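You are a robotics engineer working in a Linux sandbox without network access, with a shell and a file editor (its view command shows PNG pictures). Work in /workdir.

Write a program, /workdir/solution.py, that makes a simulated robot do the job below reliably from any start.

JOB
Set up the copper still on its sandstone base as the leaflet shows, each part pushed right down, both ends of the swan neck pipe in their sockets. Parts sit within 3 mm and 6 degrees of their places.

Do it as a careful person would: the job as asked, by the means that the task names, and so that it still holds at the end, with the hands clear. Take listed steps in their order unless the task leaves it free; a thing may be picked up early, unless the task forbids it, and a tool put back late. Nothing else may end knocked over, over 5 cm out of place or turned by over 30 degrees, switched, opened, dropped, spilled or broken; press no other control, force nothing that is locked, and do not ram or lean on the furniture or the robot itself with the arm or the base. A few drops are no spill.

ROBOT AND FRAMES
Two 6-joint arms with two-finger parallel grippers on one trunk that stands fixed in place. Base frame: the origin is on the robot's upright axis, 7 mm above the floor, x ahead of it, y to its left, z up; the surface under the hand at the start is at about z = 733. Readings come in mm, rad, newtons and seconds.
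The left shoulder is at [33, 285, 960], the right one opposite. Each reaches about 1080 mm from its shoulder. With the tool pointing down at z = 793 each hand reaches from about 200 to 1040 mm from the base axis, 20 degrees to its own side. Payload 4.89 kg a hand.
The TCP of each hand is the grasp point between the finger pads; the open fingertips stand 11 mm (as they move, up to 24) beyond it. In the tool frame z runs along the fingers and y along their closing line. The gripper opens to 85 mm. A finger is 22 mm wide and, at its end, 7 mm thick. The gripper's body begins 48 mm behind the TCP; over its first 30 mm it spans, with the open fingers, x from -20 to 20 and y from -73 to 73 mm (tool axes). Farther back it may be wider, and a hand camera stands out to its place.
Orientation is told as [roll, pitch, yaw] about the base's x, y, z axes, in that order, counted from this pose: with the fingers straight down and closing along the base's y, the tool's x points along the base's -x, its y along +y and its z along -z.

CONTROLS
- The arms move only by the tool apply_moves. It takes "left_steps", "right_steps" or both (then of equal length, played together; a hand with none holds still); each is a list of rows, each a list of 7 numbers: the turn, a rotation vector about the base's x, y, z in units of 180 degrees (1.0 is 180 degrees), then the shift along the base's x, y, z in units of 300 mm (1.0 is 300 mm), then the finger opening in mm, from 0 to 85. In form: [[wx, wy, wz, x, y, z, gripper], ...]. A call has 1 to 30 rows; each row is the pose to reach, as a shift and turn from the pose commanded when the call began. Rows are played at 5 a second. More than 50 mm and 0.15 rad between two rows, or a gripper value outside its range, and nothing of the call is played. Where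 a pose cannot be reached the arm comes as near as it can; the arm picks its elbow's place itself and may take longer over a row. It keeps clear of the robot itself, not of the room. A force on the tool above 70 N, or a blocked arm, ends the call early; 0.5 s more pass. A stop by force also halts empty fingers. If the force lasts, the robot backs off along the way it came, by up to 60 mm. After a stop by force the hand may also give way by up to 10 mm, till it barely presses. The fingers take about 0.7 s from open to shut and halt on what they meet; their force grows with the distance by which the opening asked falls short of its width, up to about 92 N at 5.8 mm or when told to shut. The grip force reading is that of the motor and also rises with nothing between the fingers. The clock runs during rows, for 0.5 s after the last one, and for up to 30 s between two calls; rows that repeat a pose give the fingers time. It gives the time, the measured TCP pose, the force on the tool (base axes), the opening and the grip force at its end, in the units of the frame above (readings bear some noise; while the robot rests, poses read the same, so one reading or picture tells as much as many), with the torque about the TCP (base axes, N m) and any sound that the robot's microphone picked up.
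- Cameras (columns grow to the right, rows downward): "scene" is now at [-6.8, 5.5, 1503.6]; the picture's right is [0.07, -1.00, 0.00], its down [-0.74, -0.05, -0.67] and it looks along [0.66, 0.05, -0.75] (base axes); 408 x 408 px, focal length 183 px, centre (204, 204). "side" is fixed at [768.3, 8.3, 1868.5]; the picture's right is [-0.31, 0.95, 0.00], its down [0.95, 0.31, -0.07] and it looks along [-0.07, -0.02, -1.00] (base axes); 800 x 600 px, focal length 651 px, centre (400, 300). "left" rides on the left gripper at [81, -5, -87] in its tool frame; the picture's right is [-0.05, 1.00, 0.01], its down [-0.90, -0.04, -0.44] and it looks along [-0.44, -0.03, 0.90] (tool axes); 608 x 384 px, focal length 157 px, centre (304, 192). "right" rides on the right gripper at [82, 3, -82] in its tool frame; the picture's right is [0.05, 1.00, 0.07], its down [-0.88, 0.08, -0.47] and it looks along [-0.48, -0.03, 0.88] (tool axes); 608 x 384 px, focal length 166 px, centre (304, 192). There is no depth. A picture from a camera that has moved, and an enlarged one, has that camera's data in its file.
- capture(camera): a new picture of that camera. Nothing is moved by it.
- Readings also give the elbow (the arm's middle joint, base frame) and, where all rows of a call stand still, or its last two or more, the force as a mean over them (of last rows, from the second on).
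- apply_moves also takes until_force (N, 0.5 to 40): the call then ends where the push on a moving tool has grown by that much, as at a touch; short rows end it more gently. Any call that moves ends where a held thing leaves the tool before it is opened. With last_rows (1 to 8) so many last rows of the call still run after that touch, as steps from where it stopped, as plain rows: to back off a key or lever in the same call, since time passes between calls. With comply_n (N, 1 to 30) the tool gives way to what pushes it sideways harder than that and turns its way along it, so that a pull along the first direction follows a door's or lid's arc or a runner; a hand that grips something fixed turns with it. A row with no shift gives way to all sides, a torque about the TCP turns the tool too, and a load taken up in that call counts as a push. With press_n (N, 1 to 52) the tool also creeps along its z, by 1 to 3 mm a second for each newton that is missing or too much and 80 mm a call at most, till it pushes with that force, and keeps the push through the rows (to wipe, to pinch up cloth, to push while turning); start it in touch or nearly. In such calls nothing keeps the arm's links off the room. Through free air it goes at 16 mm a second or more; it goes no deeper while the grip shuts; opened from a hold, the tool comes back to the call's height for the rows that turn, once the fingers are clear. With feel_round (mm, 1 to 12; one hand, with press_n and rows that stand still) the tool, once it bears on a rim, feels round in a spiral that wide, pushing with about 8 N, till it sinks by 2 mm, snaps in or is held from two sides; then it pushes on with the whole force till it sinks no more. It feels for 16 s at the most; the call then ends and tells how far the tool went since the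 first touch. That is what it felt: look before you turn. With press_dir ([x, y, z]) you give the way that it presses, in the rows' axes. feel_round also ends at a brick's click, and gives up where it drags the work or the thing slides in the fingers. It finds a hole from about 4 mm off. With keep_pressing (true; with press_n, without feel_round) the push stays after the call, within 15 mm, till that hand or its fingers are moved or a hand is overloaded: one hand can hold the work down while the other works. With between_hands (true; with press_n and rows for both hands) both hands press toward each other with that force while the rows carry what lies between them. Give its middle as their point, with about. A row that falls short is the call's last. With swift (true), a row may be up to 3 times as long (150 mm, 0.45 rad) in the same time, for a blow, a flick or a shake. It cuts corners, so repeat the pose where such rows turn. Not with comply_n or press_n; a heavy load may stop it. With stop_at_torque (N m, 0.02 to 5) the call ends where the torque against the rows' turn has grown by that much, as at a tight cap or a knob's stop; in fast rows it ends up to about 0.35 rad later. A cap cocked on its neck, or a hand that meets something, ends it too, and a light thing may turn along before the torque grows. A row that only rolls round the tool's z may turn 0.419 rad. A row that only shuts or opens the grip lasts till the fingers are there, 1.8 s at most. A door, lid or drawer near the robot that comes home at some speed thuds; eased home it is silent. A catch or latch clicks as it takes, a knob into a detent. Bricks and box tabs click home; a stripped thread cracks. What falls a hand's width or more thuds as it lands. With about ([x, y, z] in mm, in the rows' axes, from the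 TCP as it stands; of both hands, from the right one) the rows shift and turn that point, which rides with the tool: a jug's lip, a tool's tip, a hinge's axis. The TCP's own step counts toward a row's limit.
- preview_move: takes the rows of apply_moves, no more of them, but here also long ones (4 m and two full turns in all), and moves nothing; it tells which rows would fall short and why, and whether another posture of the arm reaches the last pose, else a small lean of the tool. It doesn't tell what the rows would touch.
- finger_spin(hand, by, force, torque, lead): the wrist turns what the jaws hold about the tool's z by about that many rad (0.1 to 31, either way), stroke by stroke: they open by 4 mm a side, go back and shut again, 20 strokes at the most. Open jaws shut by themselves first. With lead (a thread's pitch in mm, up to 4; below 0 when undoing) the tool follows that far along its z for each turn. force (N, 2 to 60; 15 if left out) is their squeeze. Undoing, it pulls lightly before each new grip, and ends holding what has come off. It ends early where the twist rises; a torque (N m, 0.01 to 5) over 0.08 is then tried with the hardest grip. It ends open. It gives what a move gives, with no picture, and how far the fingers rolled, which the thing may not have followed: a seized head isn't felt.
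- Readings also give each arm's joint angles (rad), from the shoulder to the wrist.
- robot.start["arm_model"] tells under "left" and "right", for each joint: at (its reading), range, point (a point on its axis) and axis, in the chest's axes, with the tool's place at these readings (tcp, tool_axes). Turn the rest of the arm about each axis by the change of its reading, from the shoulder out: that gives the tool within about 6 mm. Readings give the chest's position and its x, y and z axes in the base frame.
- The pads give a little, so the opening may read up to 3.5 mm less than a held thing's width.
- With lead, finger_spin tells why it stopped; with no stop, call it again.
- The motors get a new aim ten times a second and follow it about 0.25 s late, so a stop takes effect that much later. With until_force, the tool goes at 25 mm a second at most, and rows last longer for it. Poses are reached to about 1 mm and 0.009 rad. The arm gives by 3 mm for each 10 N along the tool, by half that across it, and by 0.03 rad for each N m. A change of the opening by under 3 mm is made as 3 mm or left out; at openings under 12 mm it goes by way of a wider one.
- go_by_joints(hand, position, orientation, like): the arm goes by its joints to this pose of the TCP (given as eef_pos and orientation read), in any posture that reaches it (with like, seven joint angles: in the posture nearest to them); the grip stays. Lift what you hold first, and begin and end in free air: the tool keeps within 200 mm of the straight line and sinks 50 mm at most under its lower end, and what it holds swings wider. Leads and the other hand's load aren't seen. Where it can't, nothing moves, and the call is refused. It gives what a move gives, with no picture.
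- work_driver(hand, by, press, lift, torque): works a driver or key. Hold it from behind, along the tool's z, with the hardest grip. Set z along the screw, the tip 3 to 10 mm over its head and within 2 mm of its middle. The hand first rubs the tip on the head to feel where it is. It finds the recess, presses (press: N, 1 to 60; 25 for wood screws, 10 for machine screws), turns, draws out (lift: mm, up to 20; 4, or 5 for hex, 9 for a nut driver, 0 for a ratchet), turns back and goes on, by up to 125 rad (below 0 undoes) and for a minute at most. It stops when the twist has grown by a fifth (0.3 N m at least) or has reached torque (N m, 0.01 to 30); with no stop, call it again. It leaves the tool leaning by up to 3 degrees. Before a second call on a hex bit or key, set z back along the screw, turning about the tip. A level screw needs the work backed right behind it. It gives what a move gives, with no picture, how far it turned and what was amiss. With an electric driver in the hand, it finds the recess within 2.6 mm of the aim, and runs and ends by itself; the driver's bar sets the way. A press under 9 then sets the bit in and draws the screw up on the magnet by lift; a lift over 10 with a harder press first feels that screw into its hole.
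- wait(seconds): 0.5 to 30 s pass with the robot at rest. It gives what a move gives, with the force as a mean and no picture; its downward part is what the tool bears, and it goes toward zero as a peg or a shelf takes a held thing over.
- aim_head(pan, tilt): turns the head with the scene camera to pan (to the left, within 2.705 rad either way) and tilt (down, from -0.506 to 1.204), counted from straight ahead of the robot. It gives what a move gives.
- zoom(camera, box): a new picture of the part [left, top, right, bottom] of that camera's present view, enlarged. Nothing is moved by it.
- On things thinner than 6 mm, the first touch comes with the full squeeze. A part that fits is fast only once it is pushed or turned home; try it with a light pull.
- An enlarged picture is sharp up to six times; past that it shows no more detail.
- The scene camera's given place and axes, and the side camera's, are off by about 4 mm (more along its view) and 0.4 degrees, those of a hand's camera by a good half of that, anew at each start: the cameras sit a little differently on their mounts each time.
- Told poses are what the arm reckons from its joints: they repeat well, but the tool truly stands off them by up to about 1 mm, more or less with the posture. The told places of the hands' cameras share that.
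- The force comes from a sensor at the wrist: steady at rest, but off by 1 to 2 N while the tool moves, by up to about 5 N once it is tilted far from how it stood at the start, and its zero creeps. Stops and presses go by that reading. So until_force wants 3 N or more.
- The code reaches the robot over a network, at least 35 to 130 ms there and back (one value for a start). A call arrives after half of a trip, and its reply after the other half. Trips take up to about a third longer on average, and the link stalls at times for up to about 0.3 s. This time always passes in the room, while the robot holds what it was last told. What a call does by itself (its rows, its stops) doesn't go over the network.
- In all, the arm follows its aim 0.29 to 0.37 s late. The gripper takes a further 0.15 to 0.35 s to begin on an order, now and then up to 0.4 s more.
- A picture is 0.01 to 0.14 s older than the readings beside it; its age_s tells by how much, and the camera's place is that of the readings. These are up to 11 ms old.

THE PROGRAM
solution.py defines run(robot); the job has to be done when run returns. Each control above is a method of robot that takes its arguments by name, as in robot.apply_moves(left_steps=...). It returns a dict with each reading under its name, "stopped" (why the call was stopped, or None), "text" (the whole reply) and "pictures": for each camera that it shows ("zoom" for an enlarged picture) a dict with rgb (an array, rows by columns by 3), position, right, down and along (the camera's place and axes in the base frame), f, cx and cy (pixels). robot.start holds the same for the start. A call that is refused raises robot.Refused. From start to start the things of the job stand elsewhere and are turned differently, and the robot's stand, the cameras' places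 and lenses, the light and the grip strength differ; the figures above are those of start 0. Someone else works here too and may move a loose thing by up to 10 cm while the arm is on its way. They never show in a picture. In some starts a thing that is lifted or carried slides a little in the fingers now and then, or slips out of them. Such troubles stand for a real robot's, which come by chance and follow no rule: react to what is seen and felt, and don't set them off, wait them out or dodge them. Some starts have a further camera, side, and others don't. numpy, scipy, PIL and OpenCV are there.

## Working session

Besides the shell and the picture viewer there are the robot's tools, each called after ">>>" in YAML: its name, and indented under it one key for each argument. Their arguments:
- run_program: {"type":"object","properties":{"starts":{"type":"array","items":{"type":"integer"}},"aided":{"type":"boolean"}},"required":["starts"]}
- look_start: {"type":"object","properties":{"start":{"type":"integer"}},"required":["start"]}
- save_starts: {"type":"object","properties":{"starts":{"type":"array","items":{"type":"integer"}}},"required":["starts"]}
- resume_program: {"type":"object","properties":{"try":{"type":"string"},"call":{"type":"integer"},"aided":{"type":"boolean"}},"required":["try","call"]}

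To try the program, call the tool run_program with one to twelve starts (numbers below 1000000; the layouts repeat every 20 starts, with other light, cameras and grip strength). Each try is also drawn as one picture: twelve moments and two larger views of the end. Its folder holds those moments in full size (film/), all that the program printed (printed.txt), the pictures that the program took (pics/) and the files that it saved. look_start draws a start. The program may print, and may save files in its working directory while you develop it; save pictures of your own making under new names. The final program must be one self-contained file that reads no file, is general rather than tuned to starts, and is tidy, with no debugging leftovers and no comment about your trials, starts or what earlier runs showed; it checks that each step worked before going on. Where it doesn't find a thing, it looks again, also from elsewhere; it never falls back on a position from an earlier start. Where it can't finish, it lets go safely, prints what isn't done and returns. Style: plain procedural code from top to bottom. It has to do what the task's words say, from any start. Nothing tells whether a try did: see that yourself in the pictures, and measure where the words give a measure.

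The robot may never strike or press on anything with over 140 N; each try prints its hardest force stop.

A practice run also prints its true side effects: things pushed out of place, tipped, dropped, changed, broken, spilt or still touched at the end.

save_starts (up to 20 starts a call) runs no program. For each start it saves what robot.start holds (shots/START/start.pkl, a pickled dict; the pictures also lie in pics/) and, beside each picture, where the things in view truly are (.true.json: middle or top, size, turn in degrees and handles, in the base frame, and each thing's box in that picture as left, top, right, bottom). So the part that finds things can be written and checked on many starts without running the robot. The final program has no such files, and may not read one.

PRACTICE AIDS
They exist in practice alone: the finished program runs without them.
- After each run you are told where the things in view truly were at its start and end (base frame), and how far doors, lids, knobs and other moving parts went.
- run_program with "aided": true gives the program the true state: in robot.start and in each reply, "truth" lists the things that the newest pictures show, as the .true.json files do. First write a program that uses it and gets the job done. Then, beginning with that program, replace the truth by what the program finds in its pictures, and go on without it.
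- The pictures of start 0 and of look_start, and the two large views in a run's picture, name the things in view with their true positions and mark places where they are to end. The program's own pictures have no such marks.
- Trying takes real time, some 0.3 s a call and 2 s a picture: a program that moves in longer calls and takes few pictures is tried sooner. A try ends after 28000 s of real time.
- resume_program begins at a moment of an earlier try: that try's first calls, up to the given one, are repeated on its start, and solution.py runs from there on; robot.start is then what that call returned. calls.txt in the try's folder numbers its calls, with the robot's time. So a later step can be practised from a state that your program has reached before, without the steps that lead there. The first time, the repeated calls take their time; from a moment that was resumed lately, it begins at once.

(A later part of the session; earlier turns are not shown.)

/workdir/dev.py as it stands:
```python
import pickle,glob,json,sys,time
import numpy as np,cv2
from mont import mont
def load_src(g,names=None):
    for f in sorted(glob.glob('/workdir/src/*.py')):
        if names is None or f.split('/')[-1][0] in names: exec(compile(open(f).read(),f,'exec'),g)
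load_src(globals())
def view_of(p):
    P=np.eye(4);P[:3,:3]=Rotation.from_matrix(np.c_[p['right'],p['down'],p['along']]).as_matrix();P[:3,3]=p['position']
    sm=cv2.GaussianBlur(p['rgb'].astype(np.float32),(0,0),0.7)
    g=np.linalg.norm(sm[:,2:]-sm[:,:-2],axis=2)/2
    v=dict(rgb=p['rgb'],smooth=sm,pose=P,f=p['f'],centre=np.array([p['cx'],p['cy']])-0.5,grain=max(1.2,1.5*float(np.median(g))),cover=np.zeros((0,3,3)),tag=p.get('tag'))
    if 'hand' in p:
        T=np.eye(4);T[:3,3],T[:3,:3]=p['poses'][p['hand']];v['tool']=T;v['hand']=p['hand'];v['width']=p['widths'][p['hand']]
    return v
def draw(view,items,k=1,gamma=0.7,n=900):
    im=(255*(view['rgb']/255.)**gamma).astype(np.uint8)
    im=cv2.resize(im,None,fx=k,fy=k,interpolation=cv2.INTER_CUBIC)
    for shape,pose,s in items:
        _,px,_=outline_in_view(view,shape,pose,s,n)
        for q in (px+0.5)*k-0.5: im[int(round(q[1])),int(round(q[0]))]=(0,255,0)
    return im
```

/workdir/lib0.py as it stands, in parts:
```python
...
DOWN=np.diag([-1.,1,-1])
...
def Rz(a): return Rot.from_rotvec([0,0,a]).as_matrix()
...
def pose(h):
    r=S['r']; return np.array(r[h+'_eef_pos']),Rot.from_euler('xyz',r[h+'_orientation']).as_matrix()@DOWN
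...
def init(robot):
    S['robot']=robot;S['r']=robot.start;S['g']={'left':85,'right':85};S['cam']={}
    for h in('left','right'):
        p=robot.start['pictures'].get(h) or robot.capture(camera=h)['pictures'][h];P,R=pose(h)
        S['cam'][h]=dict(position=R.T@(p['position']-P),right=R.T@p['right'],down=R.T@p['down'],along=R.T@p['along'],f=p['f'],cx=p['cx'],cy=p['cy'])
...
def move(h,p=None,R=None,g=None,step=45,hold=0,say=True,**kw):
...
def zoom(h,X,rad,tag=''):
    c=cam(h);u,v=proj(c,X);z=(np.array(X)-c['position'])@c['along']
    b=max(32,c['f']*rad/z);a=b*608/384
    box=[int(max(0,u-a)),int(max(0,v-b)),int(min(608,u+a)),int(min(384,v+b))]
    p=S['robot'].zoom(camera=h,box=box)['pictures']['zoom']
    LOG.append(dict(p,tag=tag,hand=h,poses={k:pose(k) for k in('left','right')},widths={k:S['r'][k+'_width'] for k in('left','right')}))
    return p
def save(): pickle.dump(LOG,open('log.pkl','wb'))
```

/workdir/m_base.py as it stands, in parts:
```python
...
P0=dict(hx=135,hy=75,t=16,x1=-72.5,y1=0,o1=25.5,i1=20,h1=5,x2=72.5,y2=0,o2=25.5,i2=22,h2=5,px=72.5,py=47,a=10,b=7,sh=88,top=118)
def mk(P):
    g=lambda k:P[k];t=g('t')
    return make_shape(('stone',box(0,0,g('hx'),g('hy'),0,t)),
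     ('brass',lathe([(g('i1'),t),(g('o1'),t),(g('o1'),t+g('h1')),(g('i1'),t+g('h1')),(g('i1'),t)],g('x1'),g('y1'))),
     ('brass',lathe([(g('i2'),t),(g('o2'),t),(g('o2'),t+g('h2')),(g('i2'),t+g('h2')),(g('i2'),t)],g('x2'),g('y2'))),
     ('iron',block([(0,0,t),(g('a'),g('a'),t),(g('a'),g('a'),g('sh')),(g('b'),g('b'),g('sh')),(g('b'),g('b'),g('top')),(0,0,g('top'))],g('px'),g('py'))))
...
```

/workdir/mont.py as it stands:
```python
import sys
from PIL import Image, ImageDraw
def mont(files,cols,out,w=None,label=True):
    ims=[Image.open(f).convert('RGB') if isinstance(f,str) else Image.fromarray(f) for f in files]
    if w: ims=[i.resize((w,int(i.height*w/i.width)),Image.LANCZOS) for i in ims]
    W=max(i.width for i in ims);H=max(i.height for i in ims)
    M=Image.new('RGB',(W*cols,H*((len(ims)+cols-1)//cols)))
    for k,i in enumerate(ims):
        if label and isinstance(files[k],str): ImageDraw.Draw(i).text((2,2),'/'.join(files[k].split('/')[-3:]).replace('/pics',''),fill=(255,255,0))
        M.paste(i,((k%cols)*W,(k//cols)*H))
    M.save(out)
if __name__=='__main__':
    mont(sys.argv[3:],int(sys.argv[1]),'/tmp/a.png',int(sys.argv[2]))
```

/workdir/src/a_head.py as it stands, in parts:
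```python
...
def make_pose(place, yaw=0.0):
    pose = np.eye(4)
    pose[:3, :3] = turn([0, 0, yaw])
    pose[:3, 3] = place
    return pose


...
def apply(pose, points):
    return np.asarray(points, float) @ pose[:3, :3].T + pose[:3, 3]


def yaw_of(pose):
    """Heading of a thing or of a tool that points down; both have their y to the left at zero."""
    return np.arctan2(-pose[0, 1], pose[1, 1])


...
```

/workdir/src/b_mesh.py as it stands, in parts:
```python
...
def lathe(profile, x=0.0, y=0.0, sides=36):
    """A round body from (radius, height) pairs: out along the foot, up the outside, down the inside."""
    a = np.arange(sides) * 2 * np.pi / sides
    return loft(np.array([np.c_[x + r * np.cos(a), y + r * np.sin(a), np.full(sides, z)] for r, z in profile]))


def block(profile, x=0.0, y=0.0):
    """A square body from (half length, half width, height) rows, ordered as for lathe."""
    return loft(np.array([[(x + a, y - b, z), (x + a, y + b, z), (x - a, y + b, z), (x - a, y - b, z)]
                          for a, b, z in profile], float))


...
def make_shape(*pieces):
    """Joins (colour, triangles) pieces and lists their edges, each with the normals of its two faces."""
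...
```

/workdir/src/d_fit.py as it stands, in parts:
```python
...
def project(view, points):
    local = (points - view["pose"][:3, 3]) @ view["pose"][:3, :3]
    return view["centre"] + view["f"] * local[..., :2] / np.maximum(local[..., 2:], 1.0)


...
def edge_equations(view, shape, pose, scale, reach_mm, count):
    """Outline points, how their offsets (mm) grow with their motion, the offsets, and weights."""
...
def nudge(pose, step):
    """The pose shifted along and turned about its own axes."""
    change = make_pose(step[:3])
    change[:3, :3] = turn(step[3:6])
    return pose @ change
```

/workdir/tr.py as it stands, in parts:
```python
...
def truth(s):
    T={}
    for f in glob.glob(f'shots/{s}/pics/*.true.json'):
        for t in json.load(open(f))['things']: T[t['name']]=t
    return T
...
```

View /tmp/a.png

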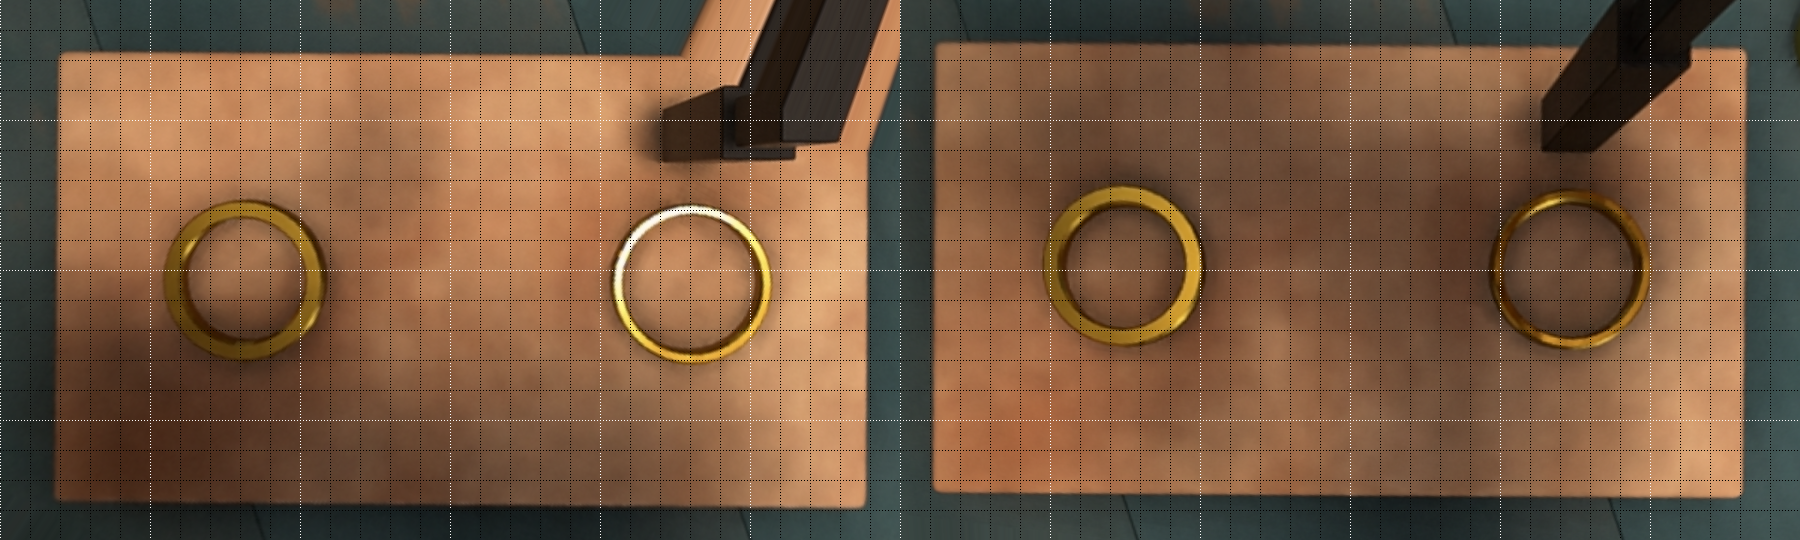

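```bash
cd /workdir; cat > ba.py <<'E'
from dev import *
def param_jac(mk,P,free):
    S=mk(P);D=[]
    for k in free:
        Q=dict(P);Q[k]+=0.01;E=mk(Q)['ends']
        assert E.shape==S['ends'].shape,k
        D.append((E-S['ends'])/0.01)
    return S,np.array(D).reshape(len(free),*S['ends'].shape)
def on_edges(S,X):
    A=S['ends'][:,0];R=S['ends'][:,1]-A
    t=np.clip((X@R.T-(A*R).sum(1))/(R*R).sum(1),0,1)
    d=(X*X).sum(1)[:,None]-2*X@A.T+(A*A).sum(1)-2*t*(X@R.T-(A*R).sum(1))+t*t*(R*R).sum(1)
    i=d.argmin(1);return i,t[np.arange(len(X)),i]
def ba(mk,P,free,objs,reaches,sig_view=0.4,sig_cam=(3,0.005),sig_obj=(9,9,9,1e-3,1e-3,.1,.03),count=400,verbose=True):
    """objs: list of dict(pose,s,views); view has tool,mount(key into cams),off"""
    cams={}
    for o in objs:
        for v in o['views']:
            cams.setdefault(v['key'],dict(M=np.linalg.inv(v['tool'])@v['pose'],acc=np.zeros(6)));v.setdefault('off',np.zeros(6))
        o['acc']=np.zeros(7)
    n=len(free);sig=[3.]*n
    for o in objs:o['i']=n;n+=7;sig+=list(o.get('sig',sig_obj))
    for c in cams.values():c['i']=n;n+=6;sig+=[sig_cam[0]]*3+[sig_cam[1]]*3
    for o in objs:
        for v in o['views']:v['i']=n;n+=6;sig+=[sig_view]*3+[sig_view/500]*3
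    sig=np.array(sig);acc=np.zeros(n)
    for reach in reaches:
        S,D=param_jac(mk,P,free)
        H=np.diag(1/sig**2);b=-acc/sig**2;rs=[]
        for o in objs:
            for v in o['views']:
                c=cams[v['key']];v['pose']=nudge(v['tool'],v['off'])@c['M']
                X,G,r,w=edge_equations(v,S,o['pose'],o['s'],reach,count)
                if not len(X):continue
                Xl=apply(np.linalg.inv(o['pose']),X);Gl=G@o['pose'][:3,:3]
                i,t=on_edges(S,Xl/o['s'])
                Jp=np.einsum('pnk,nk->np',D[:,i,0]*(1-t)[:,None]+D[:,i,1]*t[:,None],Gl)*o['s']
                Xc=apply(np.linalg.inv(v['pose']),X);Gc=G@v['pose'][:3,:3]
                Xt=apply(np.linalg.inv(v['tool']),X);Gt=G@v['tool'][:3,:3]
                J=np.c_[Jp,Gl,np.cross(Xl,Gl),(Xl*Gl).sum(1),-Gc,-np.cross(Xc,Gc),-Gt,-np.cross(Xt,Gt)]
                idx=np.r_[0:len(free),o['i']:o['i']+7,c['i']:c['i']+6,v['i']:v['i']+6]
                ww=w/(1.5*reach)**2
                H[np.ix_(idx,idx)]+=J.T@(J*ww[:,None]);b[idx]+=J.T@(ww*r);rs.append(np.sqrt((w*r*r).sum()/w.sum()));v['q']=w.mean()
        d=np.linalg.solve(H,b);acc+=d
        for k,x in zip(free,d):P[k]+=x
        for o in objs:
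            o['pose']=nudge(o['pose'],d[o['i']:]);o['s']*=1+d[o['i']+6]
            for v in o['views']:v['off']=v['off']+d[v['i']:v['i']+6]
        for c in cams.values():c['M']=nudge(c['M'],d[c['i']:]);c['acc']=acc[c['i']:c['i']+6]
    for o in objs:
        for v in o['views']:v['pose']=nudge(v['tool'],v['off'])@cams[v['key']]['M']
    if verbose:print('rms',np.mean(rs).round(3),{k:round(float(P[k]),2) for k in free})
    return cams
E
cat > t1.py <<'E'
from ba import *
from m_base import mk,P0
np.set_printoptions(precision=2,suppress=True,linewidth=160)
P=dict(P0,x1=-73,x2=75,px=75,py=46.5,a=8,b=6,o1=26,o2=26,t=18)
objs=[]
for d in sorted(glob.glob('runs/005*')):
    L=pickle.load(open(d+'/log.pkl','rb'));t=json.load(open(d+'/truth.json'))['base']
    V=[dict(view_of(p),key=d+p['hand']) for p in L if p['tag']=='base']
    objs.append(dict(pose=make_pose([*t['centre'][:2],t['foot_top_z'][0]],np.radians(t['yaw'])),s=t['size'][0]/270,views=V,t=t,sig=(9,9,.2,1e-4,1e-4,.1,.001)))
t0=time.time()
cams=ba(mk,P,list(P),objs,[5,5,4,3,3,2,2,1.5,1,1,.7,.5,.5,.5])
print(time.time()-t0)
for k,c in cams.items():print(k,c['acc'][:3],np.degrees(c['acc'][3:]))
for o in objs:
    print(o['pose'][:3,3],np.degrees(yaw_of(o['pose'])),o['s']*270,o['t'])
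    print(np.array([v['off'][:3] for v in o['views']]).T)
o=objs[2];S=mk(P)
mont([draw(v,[(S,o['pose'],o['s'])],1.5) for v in o['views'][:4]],2,'/tmp/a.png')
E
python3 t1.py
```

```text
rms 0.229 {'hx': 135.33, 'hy': 75.05, 't': 17.54, 'x1': -70.34, 'y1': 0.03, 'o1': 25.43, 'i1': 20.91, 'h1': 7.49, 'x2': 75.09, 'y2': -0.06, 'o2': 24.53, 'i2': 24.5, 'h2': 3.79, 'px': 75.52, 'py': 48.23, 'a': 8.72, 'b': 5.73, 'sh': 86.88, 'top': 117.13}
2.146994113922119
runs/005_start0left [-0.58  0.36  0.8 ] [-0.04 -0.39  0.06]
runs/005_start0right [-1.39  0.1   0.09] [ 0.24  0.12 -0.13]
runs/005_start10left [-1.82  1.79  0.74] [-0.32  0.12  0.24]
runs/005_start10right [-1.52 -2.5  -0.24] [0.07 0.13 0.15]
runs/005_start2left [-3.71 -0.51  1.29] [ 0.05 -0.17 -0.15]
runs/005_start2right [-0.96 -0.62 -3.64] [ 0.08 -0.25 -0.  ]
[614.47  50.47 732.98] 13.37280089002192 265.9969948237512 {'name': 'sandstone still base', 'centre': [615.0, 51.0, 791.0], 'size': [266.0, 148.0, 116.0], 'yaw': 13.0, 'tilt': 0, 'foot_top_z': [733.0, 849.0]}
[[-0.08  0.29  0.3  -0.53  0.16 -0.88  0.37  0.34]
 [ 0.06 -0.55  0.52 -0.04 -0.01  0.15 -0.34  0.17]
 [-0.17 -0.01 -0.02  0.21  0.04 -0.15 -0.01  0.11]]
[701.24 121.19 750.07] -69.10057241539029 252.01265939539374 {'name': 'sandstone still base', 'centre': [701.0, 122.0, 805.0], 'size': [252.0, 140.0, 110.0], 'yaw': -69.0, 'tilt': 0, 'foot_top_z': [750.0, 860.0]}
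[[-0.15 -0.46  0.41  0.17 -0.21  0.   -0.18  0.44]
 [ 0.13 -0.36  0.09  0.11  0.08  0.44 -0.58  0.04]
 [-0.04  0.03 -0.07  0.08  0.55 -0.55 -0.02  0.03]]
[663.2   31.13 732.04] 165.65953884501266 288.9833452710292 {'name': 'sandstone still base', 'centre': [663.0, 31.0, 796.0], 'size': [289.0, 160.0, 126.0], 'yaw': 166.0, 'tilt': 0, 'foot_top_z': [732.0, 859.0]}
[[ 0.05  0.12 -0.49  0.32 -0.07 -0.31  0.19  0.22]
 [-0.08 -0.11  0.41 -0.28  0.22 -0.47  0.17  0.06]
 [-0.1   0.11 -0.15  0.16 -0.09 -0.01 -0.22  0.26]]
```

View /tmp/a.png

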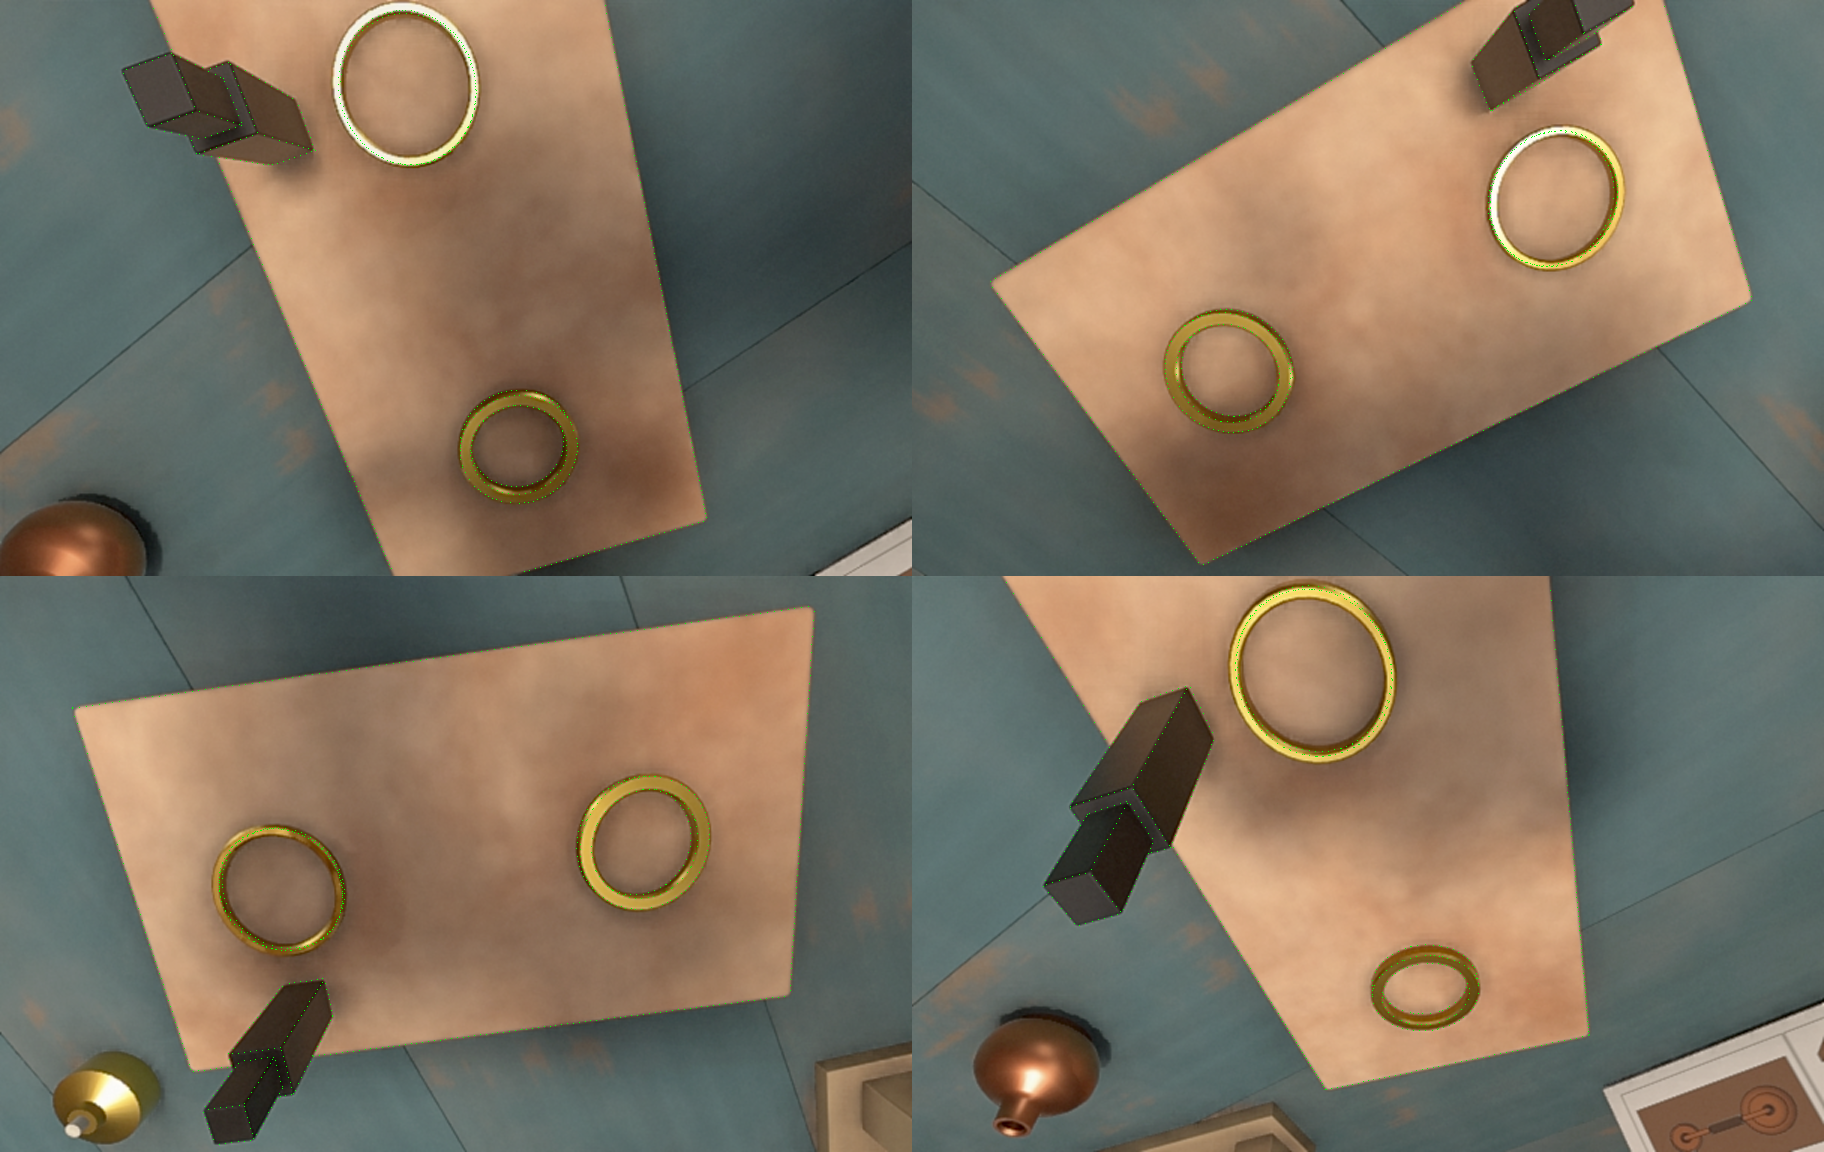

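```bash
cd /workdir; cat > t1.py <<'E'
from ba import *
np.set_printoptions(precision=2,suppress=True,linewidth=160)
def mk(P):
    g=lambda k:P[k];t=g('t')
    def ring(k):
        i,o,h,c,e=[g(x+k) for x in 'iohce']
        return lathe([(i,t),(o,t),(o,t+h-e),(o-e,t+h),(i+c,t+h),(i,t+h-c),(i,t)],g('x'+k),0)
    return make_shape(('stone',box(0,0,g('hx'),g('hy'),0,t)),('brass',ring('1')),('brass',ring('2')),
     ('iron',block([(0,0,t),(g('a'),g('a'),t),(g('a'),g('a'),g('sh')),(g('b'),g('b'),g('sh')),(g('b'),g('b'),g('top')),(0,0,g('top'))],g('px'),g('py'))))
from m_base import mk as mk2
for gam in (1,1.5,2.2):
  P=dict(hx=135,hy=75,t=18,x1=-70,o1=26,i1=20,h1=6,c1=1,e1=1,x2=75,o2=26,i2=22,h2=5,c2=1,e2=.5,px=75,py=48,a=9,b=6,sh=88,top=118,y1=0,y2=0)
  objs=[]
  for d in sorted(glob.glob('runs/005*')):
    L=pickle.load(open(d+'/log.pkl','rb'));t=json.load(open(d+'/truth.json'))['base']
    V=[dict(view_of(p),key=d+p['hand']) for p in L if p['tag']=='base']
    for v in V: v['smooth']=cv2.GaussianBlur((v['rgb'].astype(np.float32)/60)**gam*60/gam,(0,0),0.7)
    objs.append(dict(pose=make_pose([*t['centre'][:2],t['foot_top_z'][0]],np.radians(t['yaw'])),s=t['size'][0]/270,views=V,t=t,sig=(9,9,.2,1e-4,1e-4,.1,.001)))
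  ba(mk2,P,[],objs,[5,4,3,2,1.5,1])
  cams=ba(mk2,P,[k for k in P if k[0] not in 'ce'],objs,[.7,.5,.5,.5,.5,.5,.5])
  if gam==1:
    v=objs[1]['views'];o=objs[1];ims=[]
    for w in v[:4]:
      for x in(-70,75):
        u=project(w,apply(o['pose'],np.array([x,0,20])*o['s']))
        ims.append(cv2.resize(cv2.getRectSubPix(w['rgb'],(110,110),tuple(u)),None,fx=4,fy=4,interpolation=cv2.INTER_CUBIC))
    mont(ims,4,'/tmp/a.png')
E
python3 t1.py
```

```text
rms 0.404 {}
rms 0.209 {'hx': 135.38, 'hy': 75.08, 't': 17.27, 'x1': -70.33, 'o1': 25.52, 'i1': 20.84, 'h1': 7.36, 'x2': 75.32, 'o2': 25.37, 'i2': 22.86, 'h2': 7.28, 'px': 75.46, 'py': 48.22, 'a': 8.71, 'b': 5.73, 'sh': 86.75, 'top': 117.12, 'y1': -0.01, 'y2': -0.0}
rms 0.41 {}
rms 0.207 {'hx': 135.35, 'hy': 75.02, 't': 17.33, 'x1': -70.3, 'o1': 25.45, 'i1': 20.88, 'h1': 7.59, 'x2': 75.29, 'o2': 25.29, 'i2': 22.89, 'h2': 7.59, 'px': 75.45, 'py': 48.22, 'a': 8.76, 'b': 5.78, 'sh': 86.96, 'top': 117.31, 'y1': 0.01, 'y2': 0.01}
rms 0.421 {}
rms 0.213 {'hx': 135.3, 'hy': 74.94, 't': 17.4, 'x1': -70.27, 'o1': 25.43, 'i1': 20.91, 'h1': 7.77, 'x2': 75.27, 'o2': 25.25, 'i2': 22.93, 'h2': 7.81, 'px': 75.46, 'py': 48.23, 'a': 8.82, 'b': 5.83, 'sh': 87.12, 'top': 117.52, 'y1': 0.01, 'y2': 0.02}
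```

View /tmp/a.png

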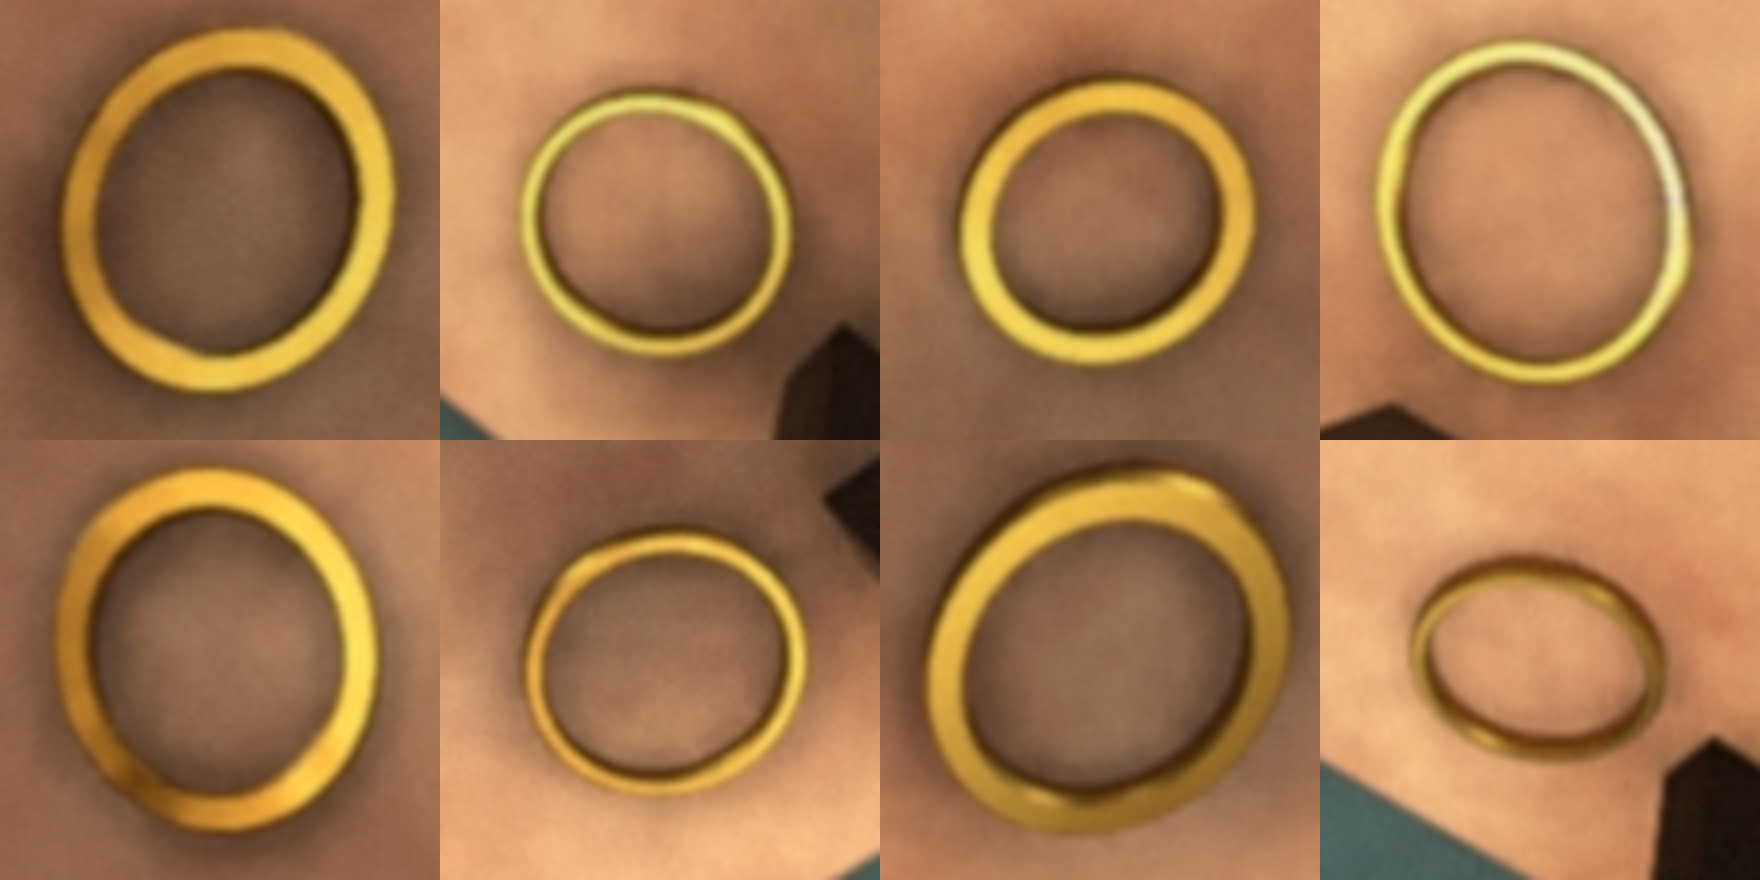

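```bash
cd /workdir; cat > ex3.py <<'E'
def short(t): return t['name'].split()[-1] if 'drum' not in t['name'] else t['name'].split()[1]
def fine(h,p,R,**kw):
    move(h,p,R,**kw);move(h,p,R,say=kw.get('say',True))
def extra(r):
    return {k:v for k,v in r.items() if k not in('text','truth','pictures','stopped','time_s') and not k.startswith(('left_','right_','chest','head')) and 'allow' not in k}
def run(robot):
    init(robot);t0=time.time()
    T={short(t):t for t in robot.start['truth']}
    move('left',[500,430,1150],DOWN,say=False);move('right',[500,-430,1150],DOWN,say=False)
    T.update({short(t):t for t in robot.capture(camera='scene')['truth']})
    json.dump(T,open('truth.json','w'))
    z0=T['base']['foot_top_z'][0];B=np.array(T['base']['centre']);B[2]=z0;s=T['base']['size'][0]/270;by=np.radians(T['base']['yaw'])
    if by>np.pi/2:by-=2*np.pi
    plan=[('burner',11,22,[-70,0,18]),('stove',30,19.5,[-70,0,18]),('pot',55,20.5,[-70,0,68]),('column',13,20.5,[-70,0,133.5]),('dome',8,19.5,[-70,0,164.5]),
      ('flask',14,21.5,[75,0,18]),('bracket',4,24,[75,48,88]),('cooler',45,20,[75,0,86]),('pipe',81,24,[2.5,0,147])]
    last=None
    for n,tip,ext,seat in plan:
        T.update({short(t):t for t in robot.capture(camera='scene')['truth']})
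        t=T[n];c=np.array(t['centre']);c[2]=z0;gz=tip*s+ext;ya=0;yb=by+np.pi/2
        h='left' if c[1]>0 else 'right'
        if last and last!=h:move(last,[500,430 if last=='left' else -430,1150],DOWN,say=False)
        last=h
        if n=='pipe':ya=np.radians(t['yaw'])+np.pi;yb=by+np.pi
        if n=='bracket':
            a=np.radians(t['yaw']);c=c+Rz(a)@[0,32*s,0];ya=(a+np.pi/2+np.pi)%(2*np.pi)-np.pi
        print('=====',n,h)
        R=Rz(ya)@DOWN;up=np.array([0,0,1.]);H=z0+380
        move(h,[c[0],c[1],H],DOWN,85,say=False)
        move(h,[c[0],c[1],H],R,85,say=False)
        move(h,c+up*(gz+80),R,say=False)
        zoom(h,c+up*(gz-15),70,n+'_above')
        fine(h,c+up*gz,R,step=20)
        zoom(h,c+up*(gz-15),60,n+'_at')
        move(h,g=0)
        zoom(h,c+up*(gz-15),60,n+'_shut')
        move(h,c+up*(gz+70),R,step=15,say=False)
        move(h,[c[0],c[1],H],R,say=False)
        g=B+Rz(by)@np.array(seat)*s;R=Rz(yb)@DOWN
        move(h,[g[0],g[1],H],Rz((ya+yb)/2)@DOWN,say=False)
        move(h,[g[0],g[1],H],R,say=False)
        move(h,g+up*(gz+70),R,say=False)
        zoom(h,g+up*(gz+35),75,n+'_over')
        d=36 if n=='bracket' else 18
        fine(h,g+up*(gz+d),R,step=15)
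        zoom(h,g+up*(gz-5),70,n+'_near')
        r=move(h,g+up*(gz-8),R,step=3,until_force=6);print(extra(r),'above seat',(pose(h)[0][2]-gz-g[2]).round(1))
        for k in range(4):
            r=move(h,pose(h)[0]-up*3,hold=2);print(extra(r),'above seat',(pose(h)[0][2]-gz-g[2]).round(1),r[h+'_moment'])
        r=move(h,pose(h)[0]+up*r[h+'_force'][2]*0.3,hold=2);print(extra(r),'above seat',(pose(h)[0][2]-gz-g[2]).round(1))
        move(h,g=min(85,r[h+'_width']+20))
        move(h,g+up*(gz+80),R,say=False)
        zoom(h,g+up*(gz-15),70,n+'_done')
        move(h,[g[0],g[1],H],R,say=False)
    for b in([150,150,260,260],):robot.zoom(camera='scene',box=b)
    save();print(time.time()-t0)
E
cat lib0.py ex3.py > solution.py
```

```text
(no output)
```

>>> run_program:
  starts: [1]
  aided: true

```text
start 1: the program ran to its end; ended at 347 s after 269 calls; force stops 0; side effects: none; picture: runs/006_start1/film.png
truly, at the start (base frame, mm): sandstone still base middle [635.0, -2.0, 800.0], turned -76.0 degrees; brass spirit burner middle [554.0, -371.0, 763.0], turned -168.0 degrees; iron stove drum middle [561.0, 223.0, 771.0], turned -82.0 degrees; copper still pot middle [570.0, 414.0, 779.0], turned -95.0 degrees; brass herb column middle [780.0, 122.0, 763.0], turned -11.0 degrees; copper onion dome middle [843.0, -27.0, 772.0], turned 35.0 degrees; blue scent flask middle [478.0, 232.0, 773.0], turned -130.0 degrees; iron ring bracket middle [560.0, -249.0, 756.0], turned 87.0 degrees; copper cooler drum middle [510.0, -98.0, 785.0], turned -2.0 degrees; copper swan neck pipe middle [670.0, -301.0, 803.0], turned -103.0 degrees; pipe holder middle [670.0, -301.0, 781.0], turned -103.0 degrees
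truly, at the end (base frame, mm): sandstone still base middle [636.0, -2.0, 800.0], turned -76.0 degrees; brass spirit burner middle [620.0, 63.0, 782.0], turned -155.0 degrees; iron stove drum middle [620.0, 62.0, 790.0], turned -68.0 degrees; copper still pot middle [619.0, 62.0, 844.0], turned -81.0 degrees; brass herb column middle [619.0, 63.0, 890.0], turned 3.0 degrees; copper onion dome middle [619.0, 63.0, 927.0], turned 49.0 degrees; blue scent flask middle [653.0, -71.0, 792.0], turned -116.0 degrees; iron ring bracket middle [667.0, -66.0, 838.0], turned -76.0 degrees; copper cooler drum middle [652.0, -70.0, 865.0], turned 13.0 degrees; copper swan neck pipe middle [634.0, -4.0, 940.0], turned -77.0 degrees
0.0, -0.18, -0.01]
move right 301.5 [652.2 -70.3 883.1] err [0.  0.  2.9] [ 0.001 -0.003 -0.   ] F [-6.4, -2.5, 18.4] w 48.9 63.7 None
{} above seat -1.2 [-0.02, -0.22, -0.02]
move right 302.8 [652.2 -70.3 883. ] err [ 0.2 -0.1  2.9] [ 0.003 -0.003  0.002] F [-7.4, -1.2, 22.0] w 48.9 62.8 None
{} above seat -1.3 [0.03, -0.28, 0.02]
move right 304.1 [652.4 -70.4 892.5] err [ 0.3  0.2 -6.4] [-0.004  0.006 -0.002] F [-2.7, -1.4, 10.3] w 48.9 63.6 None
{} above seat -1.1
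move right 305.8 [652.7 -70.2 886.1] err [ 0.  -0.1  0. ] [0. 0. 0.] F [0.3, -0.4, -0.3] w 69.6 0.0 None
===== pipe right
move right 318.4 [ 670.  -301.   844.2] err [ 0.5 -0.1  0.3] [-0.004 -0.001  0.002] F [-0.3, 0.2, 0.0] w 85.2 0.1 None
move right 319.3 [ 670.  -301.   844.2] err [ 0.5 -0.1  0.5] [-0.004 -0.001  0.002] F [0.0, 0.1, -0.2] w 85.2 0.0 None
move right 321.5 [ 670.5 -301.1  844.7] err [ 0.  -0.1  0. ] [0. 0. 0.] F [0.0, 0.1, 0.1] w 14.7 64.8 None
move right 332.7 [ 635.6   -4.3 1000.5] err [ 0.8  0.4 -0.2] [ 0.002  0.    -0.   ] F [-0.2, 0.2, -0.4] w 14.7 64.4 None
move right 333.6 [ 635.6   -4.3 1000.5] err [-0.2 -0.8 -0.3] [ 0.002  0.    -0.   ] F [0.1, 0.0, -0.7] w 14.7 64.7 None
move right 336.1 [635.6  -4.3 974.5] err [0.1 0.7 7.3] [ 0.002  0.    -0.   ] F [0.1, 0.0, 0.6] w 14.7 64.3 stopped in row 9 (right hand): the force on the tool changed by as much as was asked; the commanded pose now lies on the row's line, as far along as the tool got
{'stopped in row 9 (right hand)': "the force on the tool changed by as much as was asked; the commanded pose now lies on the row's line, as far along as the tool got"} above seat -0.7
move right 337.4 [635.7  -3.6 978.8] err [0. 0. 3.] [0. 0. 0.] F [-0.3, -0.6, 6.1] w 14.7 65.0 None
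{} above seat -0.7 [0.0, 0.15, 0.0]
move right 338.7 [635.7  -3.6 978.8] err [0.  0.1 3. ] [ 0.    -0.001 -0.002] F [-1.4, -1.3, 12.1] w 14.7 64.2 None
{} above seat -0.7 [-0.02, 0.17, -0.01]
move right 340.0 [635.7  -3.5 978.8] err [0. 0. 3.] [0. 0. 0.] F [-2.2, -1.9, 17.8] w 14.7 64.7 None
{} above seat -0.7 [-0.03, 0.21, -0.03]
move right 341.5 [635.7  -3.5 978.8] err [ 0.  -0.1  2.9] [ 0.002 -0.004  0.001] F [-3.2, -0.1, 23.7] w 14.7 65.3 None
{} above seat -0.8 [-0.07, 0.22, -0.06]
move right 342.8 [635.7  -3.6 988.8] err [ 0.3  0.2 -7. ] [-0.002  0.003  0.001] F [-0.8, -1.0, 10.1] w 14.7 65.0 None
{} above seat -0.7
move right 344.5 [636.   -3.4 981.8] err [-0.1  0.   0. ] [-0.     0.002  0.   ] F [0.1, -0.2, -0.3] w 34.8 0.0 None
329.29161381721497
```

```bash
cd /workdir; python3 - <<'E'
import re,glob
L=open(sorted(glob.glob('runs/*_start1/printed.txt'))[-1]).read().splitlines()
for i,l in enumerate(L):
    if l.startswith('====='):print(l)
    if 'above seat' in l: print(re.search(r'F \[.*?\]',L[i-1]).group(0),l.replace('{} ','').replace('above seat','dz'))
for l in L[1:6]+L[19:25]:print(l[:120])
E
```

```text
===== burner right
F [-0.1, -0.4, 0.8] {'stopped in row 9 (right hand)': "the force on the tool changed by as much as was asked; the commanded pose now lies on the row's line, as far along as the tool got"} dz 1.6
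F [0.0, -0.8, 6.5] dz 1.6 [-0.09, 0.09, 0.02]
F [-0.5, -0.5, 12.1] dz 1.6 [-0.04, 0.22, -0.02]
F [-0.8, -4.7, 18.8] dz 1.6 [0.08, 0.18, 0.03]
F [-5.7, -3.0, 25.9] dz 1.6 [0.0, -0.05, 0.02]
F [1.3, 1.6, 7.4] dz 1.6
===== stove left
F [-0.2, 0.2, 1.4] {'stopped in row 8 (left hand)': "the force on the tool changed by as much as was asked; the commanded pose now lies on the row's line, as far along as the tool got"} dz 1.7
F [-2.1, 1.1, 7.6] dz 1.7 [-0.18, -0.02, 0.01]
F [-3.3, 2.2, 13.7] dz 1.7 [-0.24, 0.1, 0.0]
F [-6.1, 2.9, 21.8] dz 1.5 [-0.36, -0.16, -0.06]
F [-0.1, -4.4, 23.1] dz 1.5 [0.23, 0.33, -0.04]
F [2.8, -1.2, 9.6] dz 1.5
===== pot left
F [-0.3, 0.1, 0.3] {'stopped in row 8 (left hand)': "the force on the tool changed by as much as was asked; the commanded pose now lies on the row's line, as far along as the tool got"} dz 1.3
F [-1.2, 0.1, 4.3] dz 1.3 [0.0, -0.06, -0.01]
F [-2.6, 1.3, 10.5] dz 1.2 [0.0, 0.02, -0.02]
F [-4.0, 2.1, 17.4] dz 1.2 [0.03, 0.1, -0.02]
F [-5.2, 3.0, 23.9] dz 1.2 [0.04, 0.16, -0.01]
F [0.4, 0.7, 8.2] dz 1.3
===== column left
F [0.4, 0.1, 0.5] {'stopped in row 9 (left hand)': "the force on the tool changed by as much as was asked; the commanded pose now lies on the row's line, as far along as the tool got"} dz 0.1
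F [-0.4, 0.3, 6.1] dz 0.1 [0.02, -0.09, 0.0]
F [-0.4, 1.5, 12.4] dz 0.1 [0.02, -0.16, -0.01]
F [-1.5, 2.1, 18.4] dz -0.0 [0.05, -0.11, 0.02]
F [-2.9, 2.5, 24.9] dz -0.0 [0.09, -0.06, -0.01]
F [0.6, 0.5, 8.0] dz 0.1
===== dome right
F [0.1, -0.1, 0.2] {'stopped in row 9 (right hand)': "the force on the tool changed by as much as was asked; the commanded pose now lies on the row's line, as far along as the tool got"} dz 0.6
F [-0.6, -0.5, 5.8] dz 0.5 [-0.16, 0.12, 0.0]
F [-1.4, -1.2, 12.0] dz 0.5 [-0.25, 0.22, 0.0]
F [-2.1, -1.5, 17.8] dz 0.4 [-0.35, 0.33, -0.02]
F [-2.8, -2.0, 22.2] dz 0.4 [-0.39, 0.4, -0.01]
F [-1.0, -1.0, 10.3] dz 0.4
===== flask left
F [-0.4, 0.2, 1.4] {'stopped in row 8 (left hand)': "the force on the tool changed by as much as was asked; the commanded pose now lies on the row's line, as far along as the tool got"} dz 2.6
F [-0.7, 0.1, 6.7] dz 2.5 [0.05, 0.04, -0.01]
F [-1.9, -0.6, 12.7] dz 2.5 [0.09, 0.12, 0.02]
F [-1.5, -1.1, 17.1] dz 2.5 [0.21, -0.08, 0.01]
F [-2.1, 3.2, 24.7] dz 2.5 [0.19, 0.27, -0.02]
F [0.9, -1.1, 9.1] dz 2.5
===== bracket right
F [0.0, 0.1, -3.4] {'stopped in row 6 (right hand)': "the force on the tool changed by as much as was asked; the commanded pose now lies on the row's line, as far along as the tool got"} dz 27.1
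F [2.0, -2.6, -2.5] dz 24.4 [-0.02, -0.16, -0.01]
F [1.0, -2.9, -2.8] dz 21.1 [-0.04, -0.05, 0.01]
F [2.5, -0.8, -2.1] dz 18.7 [0.03, -0.13, -0.01]
F [0.2, -0.1, -2.4] dz 14.8 [-0.03, -0.05, 0.02]
F [0.0, 0.2, -2.4] dz 15.0
===== cooler right
F [-0.4, 0.0, 1.1] {'stopped in row 9 (right hand)': "the force on the tool changed by as much as was asked; the commanded pose now lies on the row's line, as far along as the tool got"} dz -0.9
F [-2.3, -0.9, 6.1] dz -1.0 [-0.02, -0.15, 0.0]
F [-4.3, -2.0, 12.1] dz -1.1 [0.0, -0.18, -0.01]
F [-6.4, -2.5, 18.4] dz -1.2 [-0.02, -0.22, -0.02]
F [-7.4, -1.2, 22.0] dz -1.3 [0.03, -0.28, 0.02]
F [-2.7, -1.4, 10.3] dz -1.1
===== pipe right
F [0.1, 0.0, 0.6] {'stopped in row 9 (right hand)': "the force on the tool changed by as much as was asked; the commanded pose now lies on the row's line, as far along as the tool got"} dz -0.7
F [-0.3, -0.6, 6.1] dz -0.7 [0.0, 0.15, 0.0]
F [-1.4, -1.3, 12.1] dz -0.7 [-0.02, 0.17, -0.01]
F [-2.2, -1.9, 17.8] dz -0.7 [-0.03, 0.21, -0.03]
F [-3.2, -0.1, 23.7] dz -0.8 [-0.07, 0.22, -0.06]
F [-0.8, -1.0, 10.1] dz -0.7
move right 10.0 [ 554.  -371.   776.3] err [-0.6 -0.2 -0.3] [-0.001 -0.002 -0.   ] F [0.0, -0.1, 0.0] w 85.2 0.1 None
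move right 10.9 [ 554.  -371.   776.3] err [ 0.5 -0.2 -0.5] [-0.001 -0.002 -0.   ] F [0.1, -0.3, 0.1] w 85.2 0.1 None
move right 12.9 [ 554.5 -371.2  775.8] err [0.  0.  0.1] [0. 0. 0.] F [-0.2, -0.2, -0.1] w 35.1 64.8 None
move right 25.9 [619.1  61.9 811.3] err [ 0.3 -0.7 -0.5] [-0.002  0.007  0.002] F [-0.3, -0.1, -0.6] w 35.1 64.6 None
move right 26.8 [619.1  61.9 811.3] err [-0.1  0.5  0.5] [-0.001 -0.002  0.002] F [-0.2, -0.5, -0.6] w 35.1 64.3 None
===== stove left
move left 51.0 [561.  223.  791.7] err [0.  0.4 0.3] [ 0.002 -0.005 -0.007] F [0.1, -0.4, 0.0] w 85.2 0.1 None
move left 51.9 [561.  223.  791.7] err [ 0.1  0.5 -0.3] [-0.009  0.004  0.002] F [0.1, -0.1, 0.1] w 85.2 0.0 None
move left 54.3 [561.1 223.5 791.4] err [ 0.  -0.1  0.1] [0. 0. 0.] F [0.4, 0.1, 0.2] w 55.5 63.6 None
move left 64.0 [619.1  61.9 826.7] err [-0.4  0.7 -0.5] [ 0.004 -0.003 -0.   ] F [0.3, -0.2, -0.7] w 55.5 63.4 None
move left 64.9 [619.1  61.9 826.7] err [-0.2 -0.2  0. ] [-0.006  0.006 -0.   ] F [-0.2, -0.3, -0.8] w 55.5 63.4 None
```

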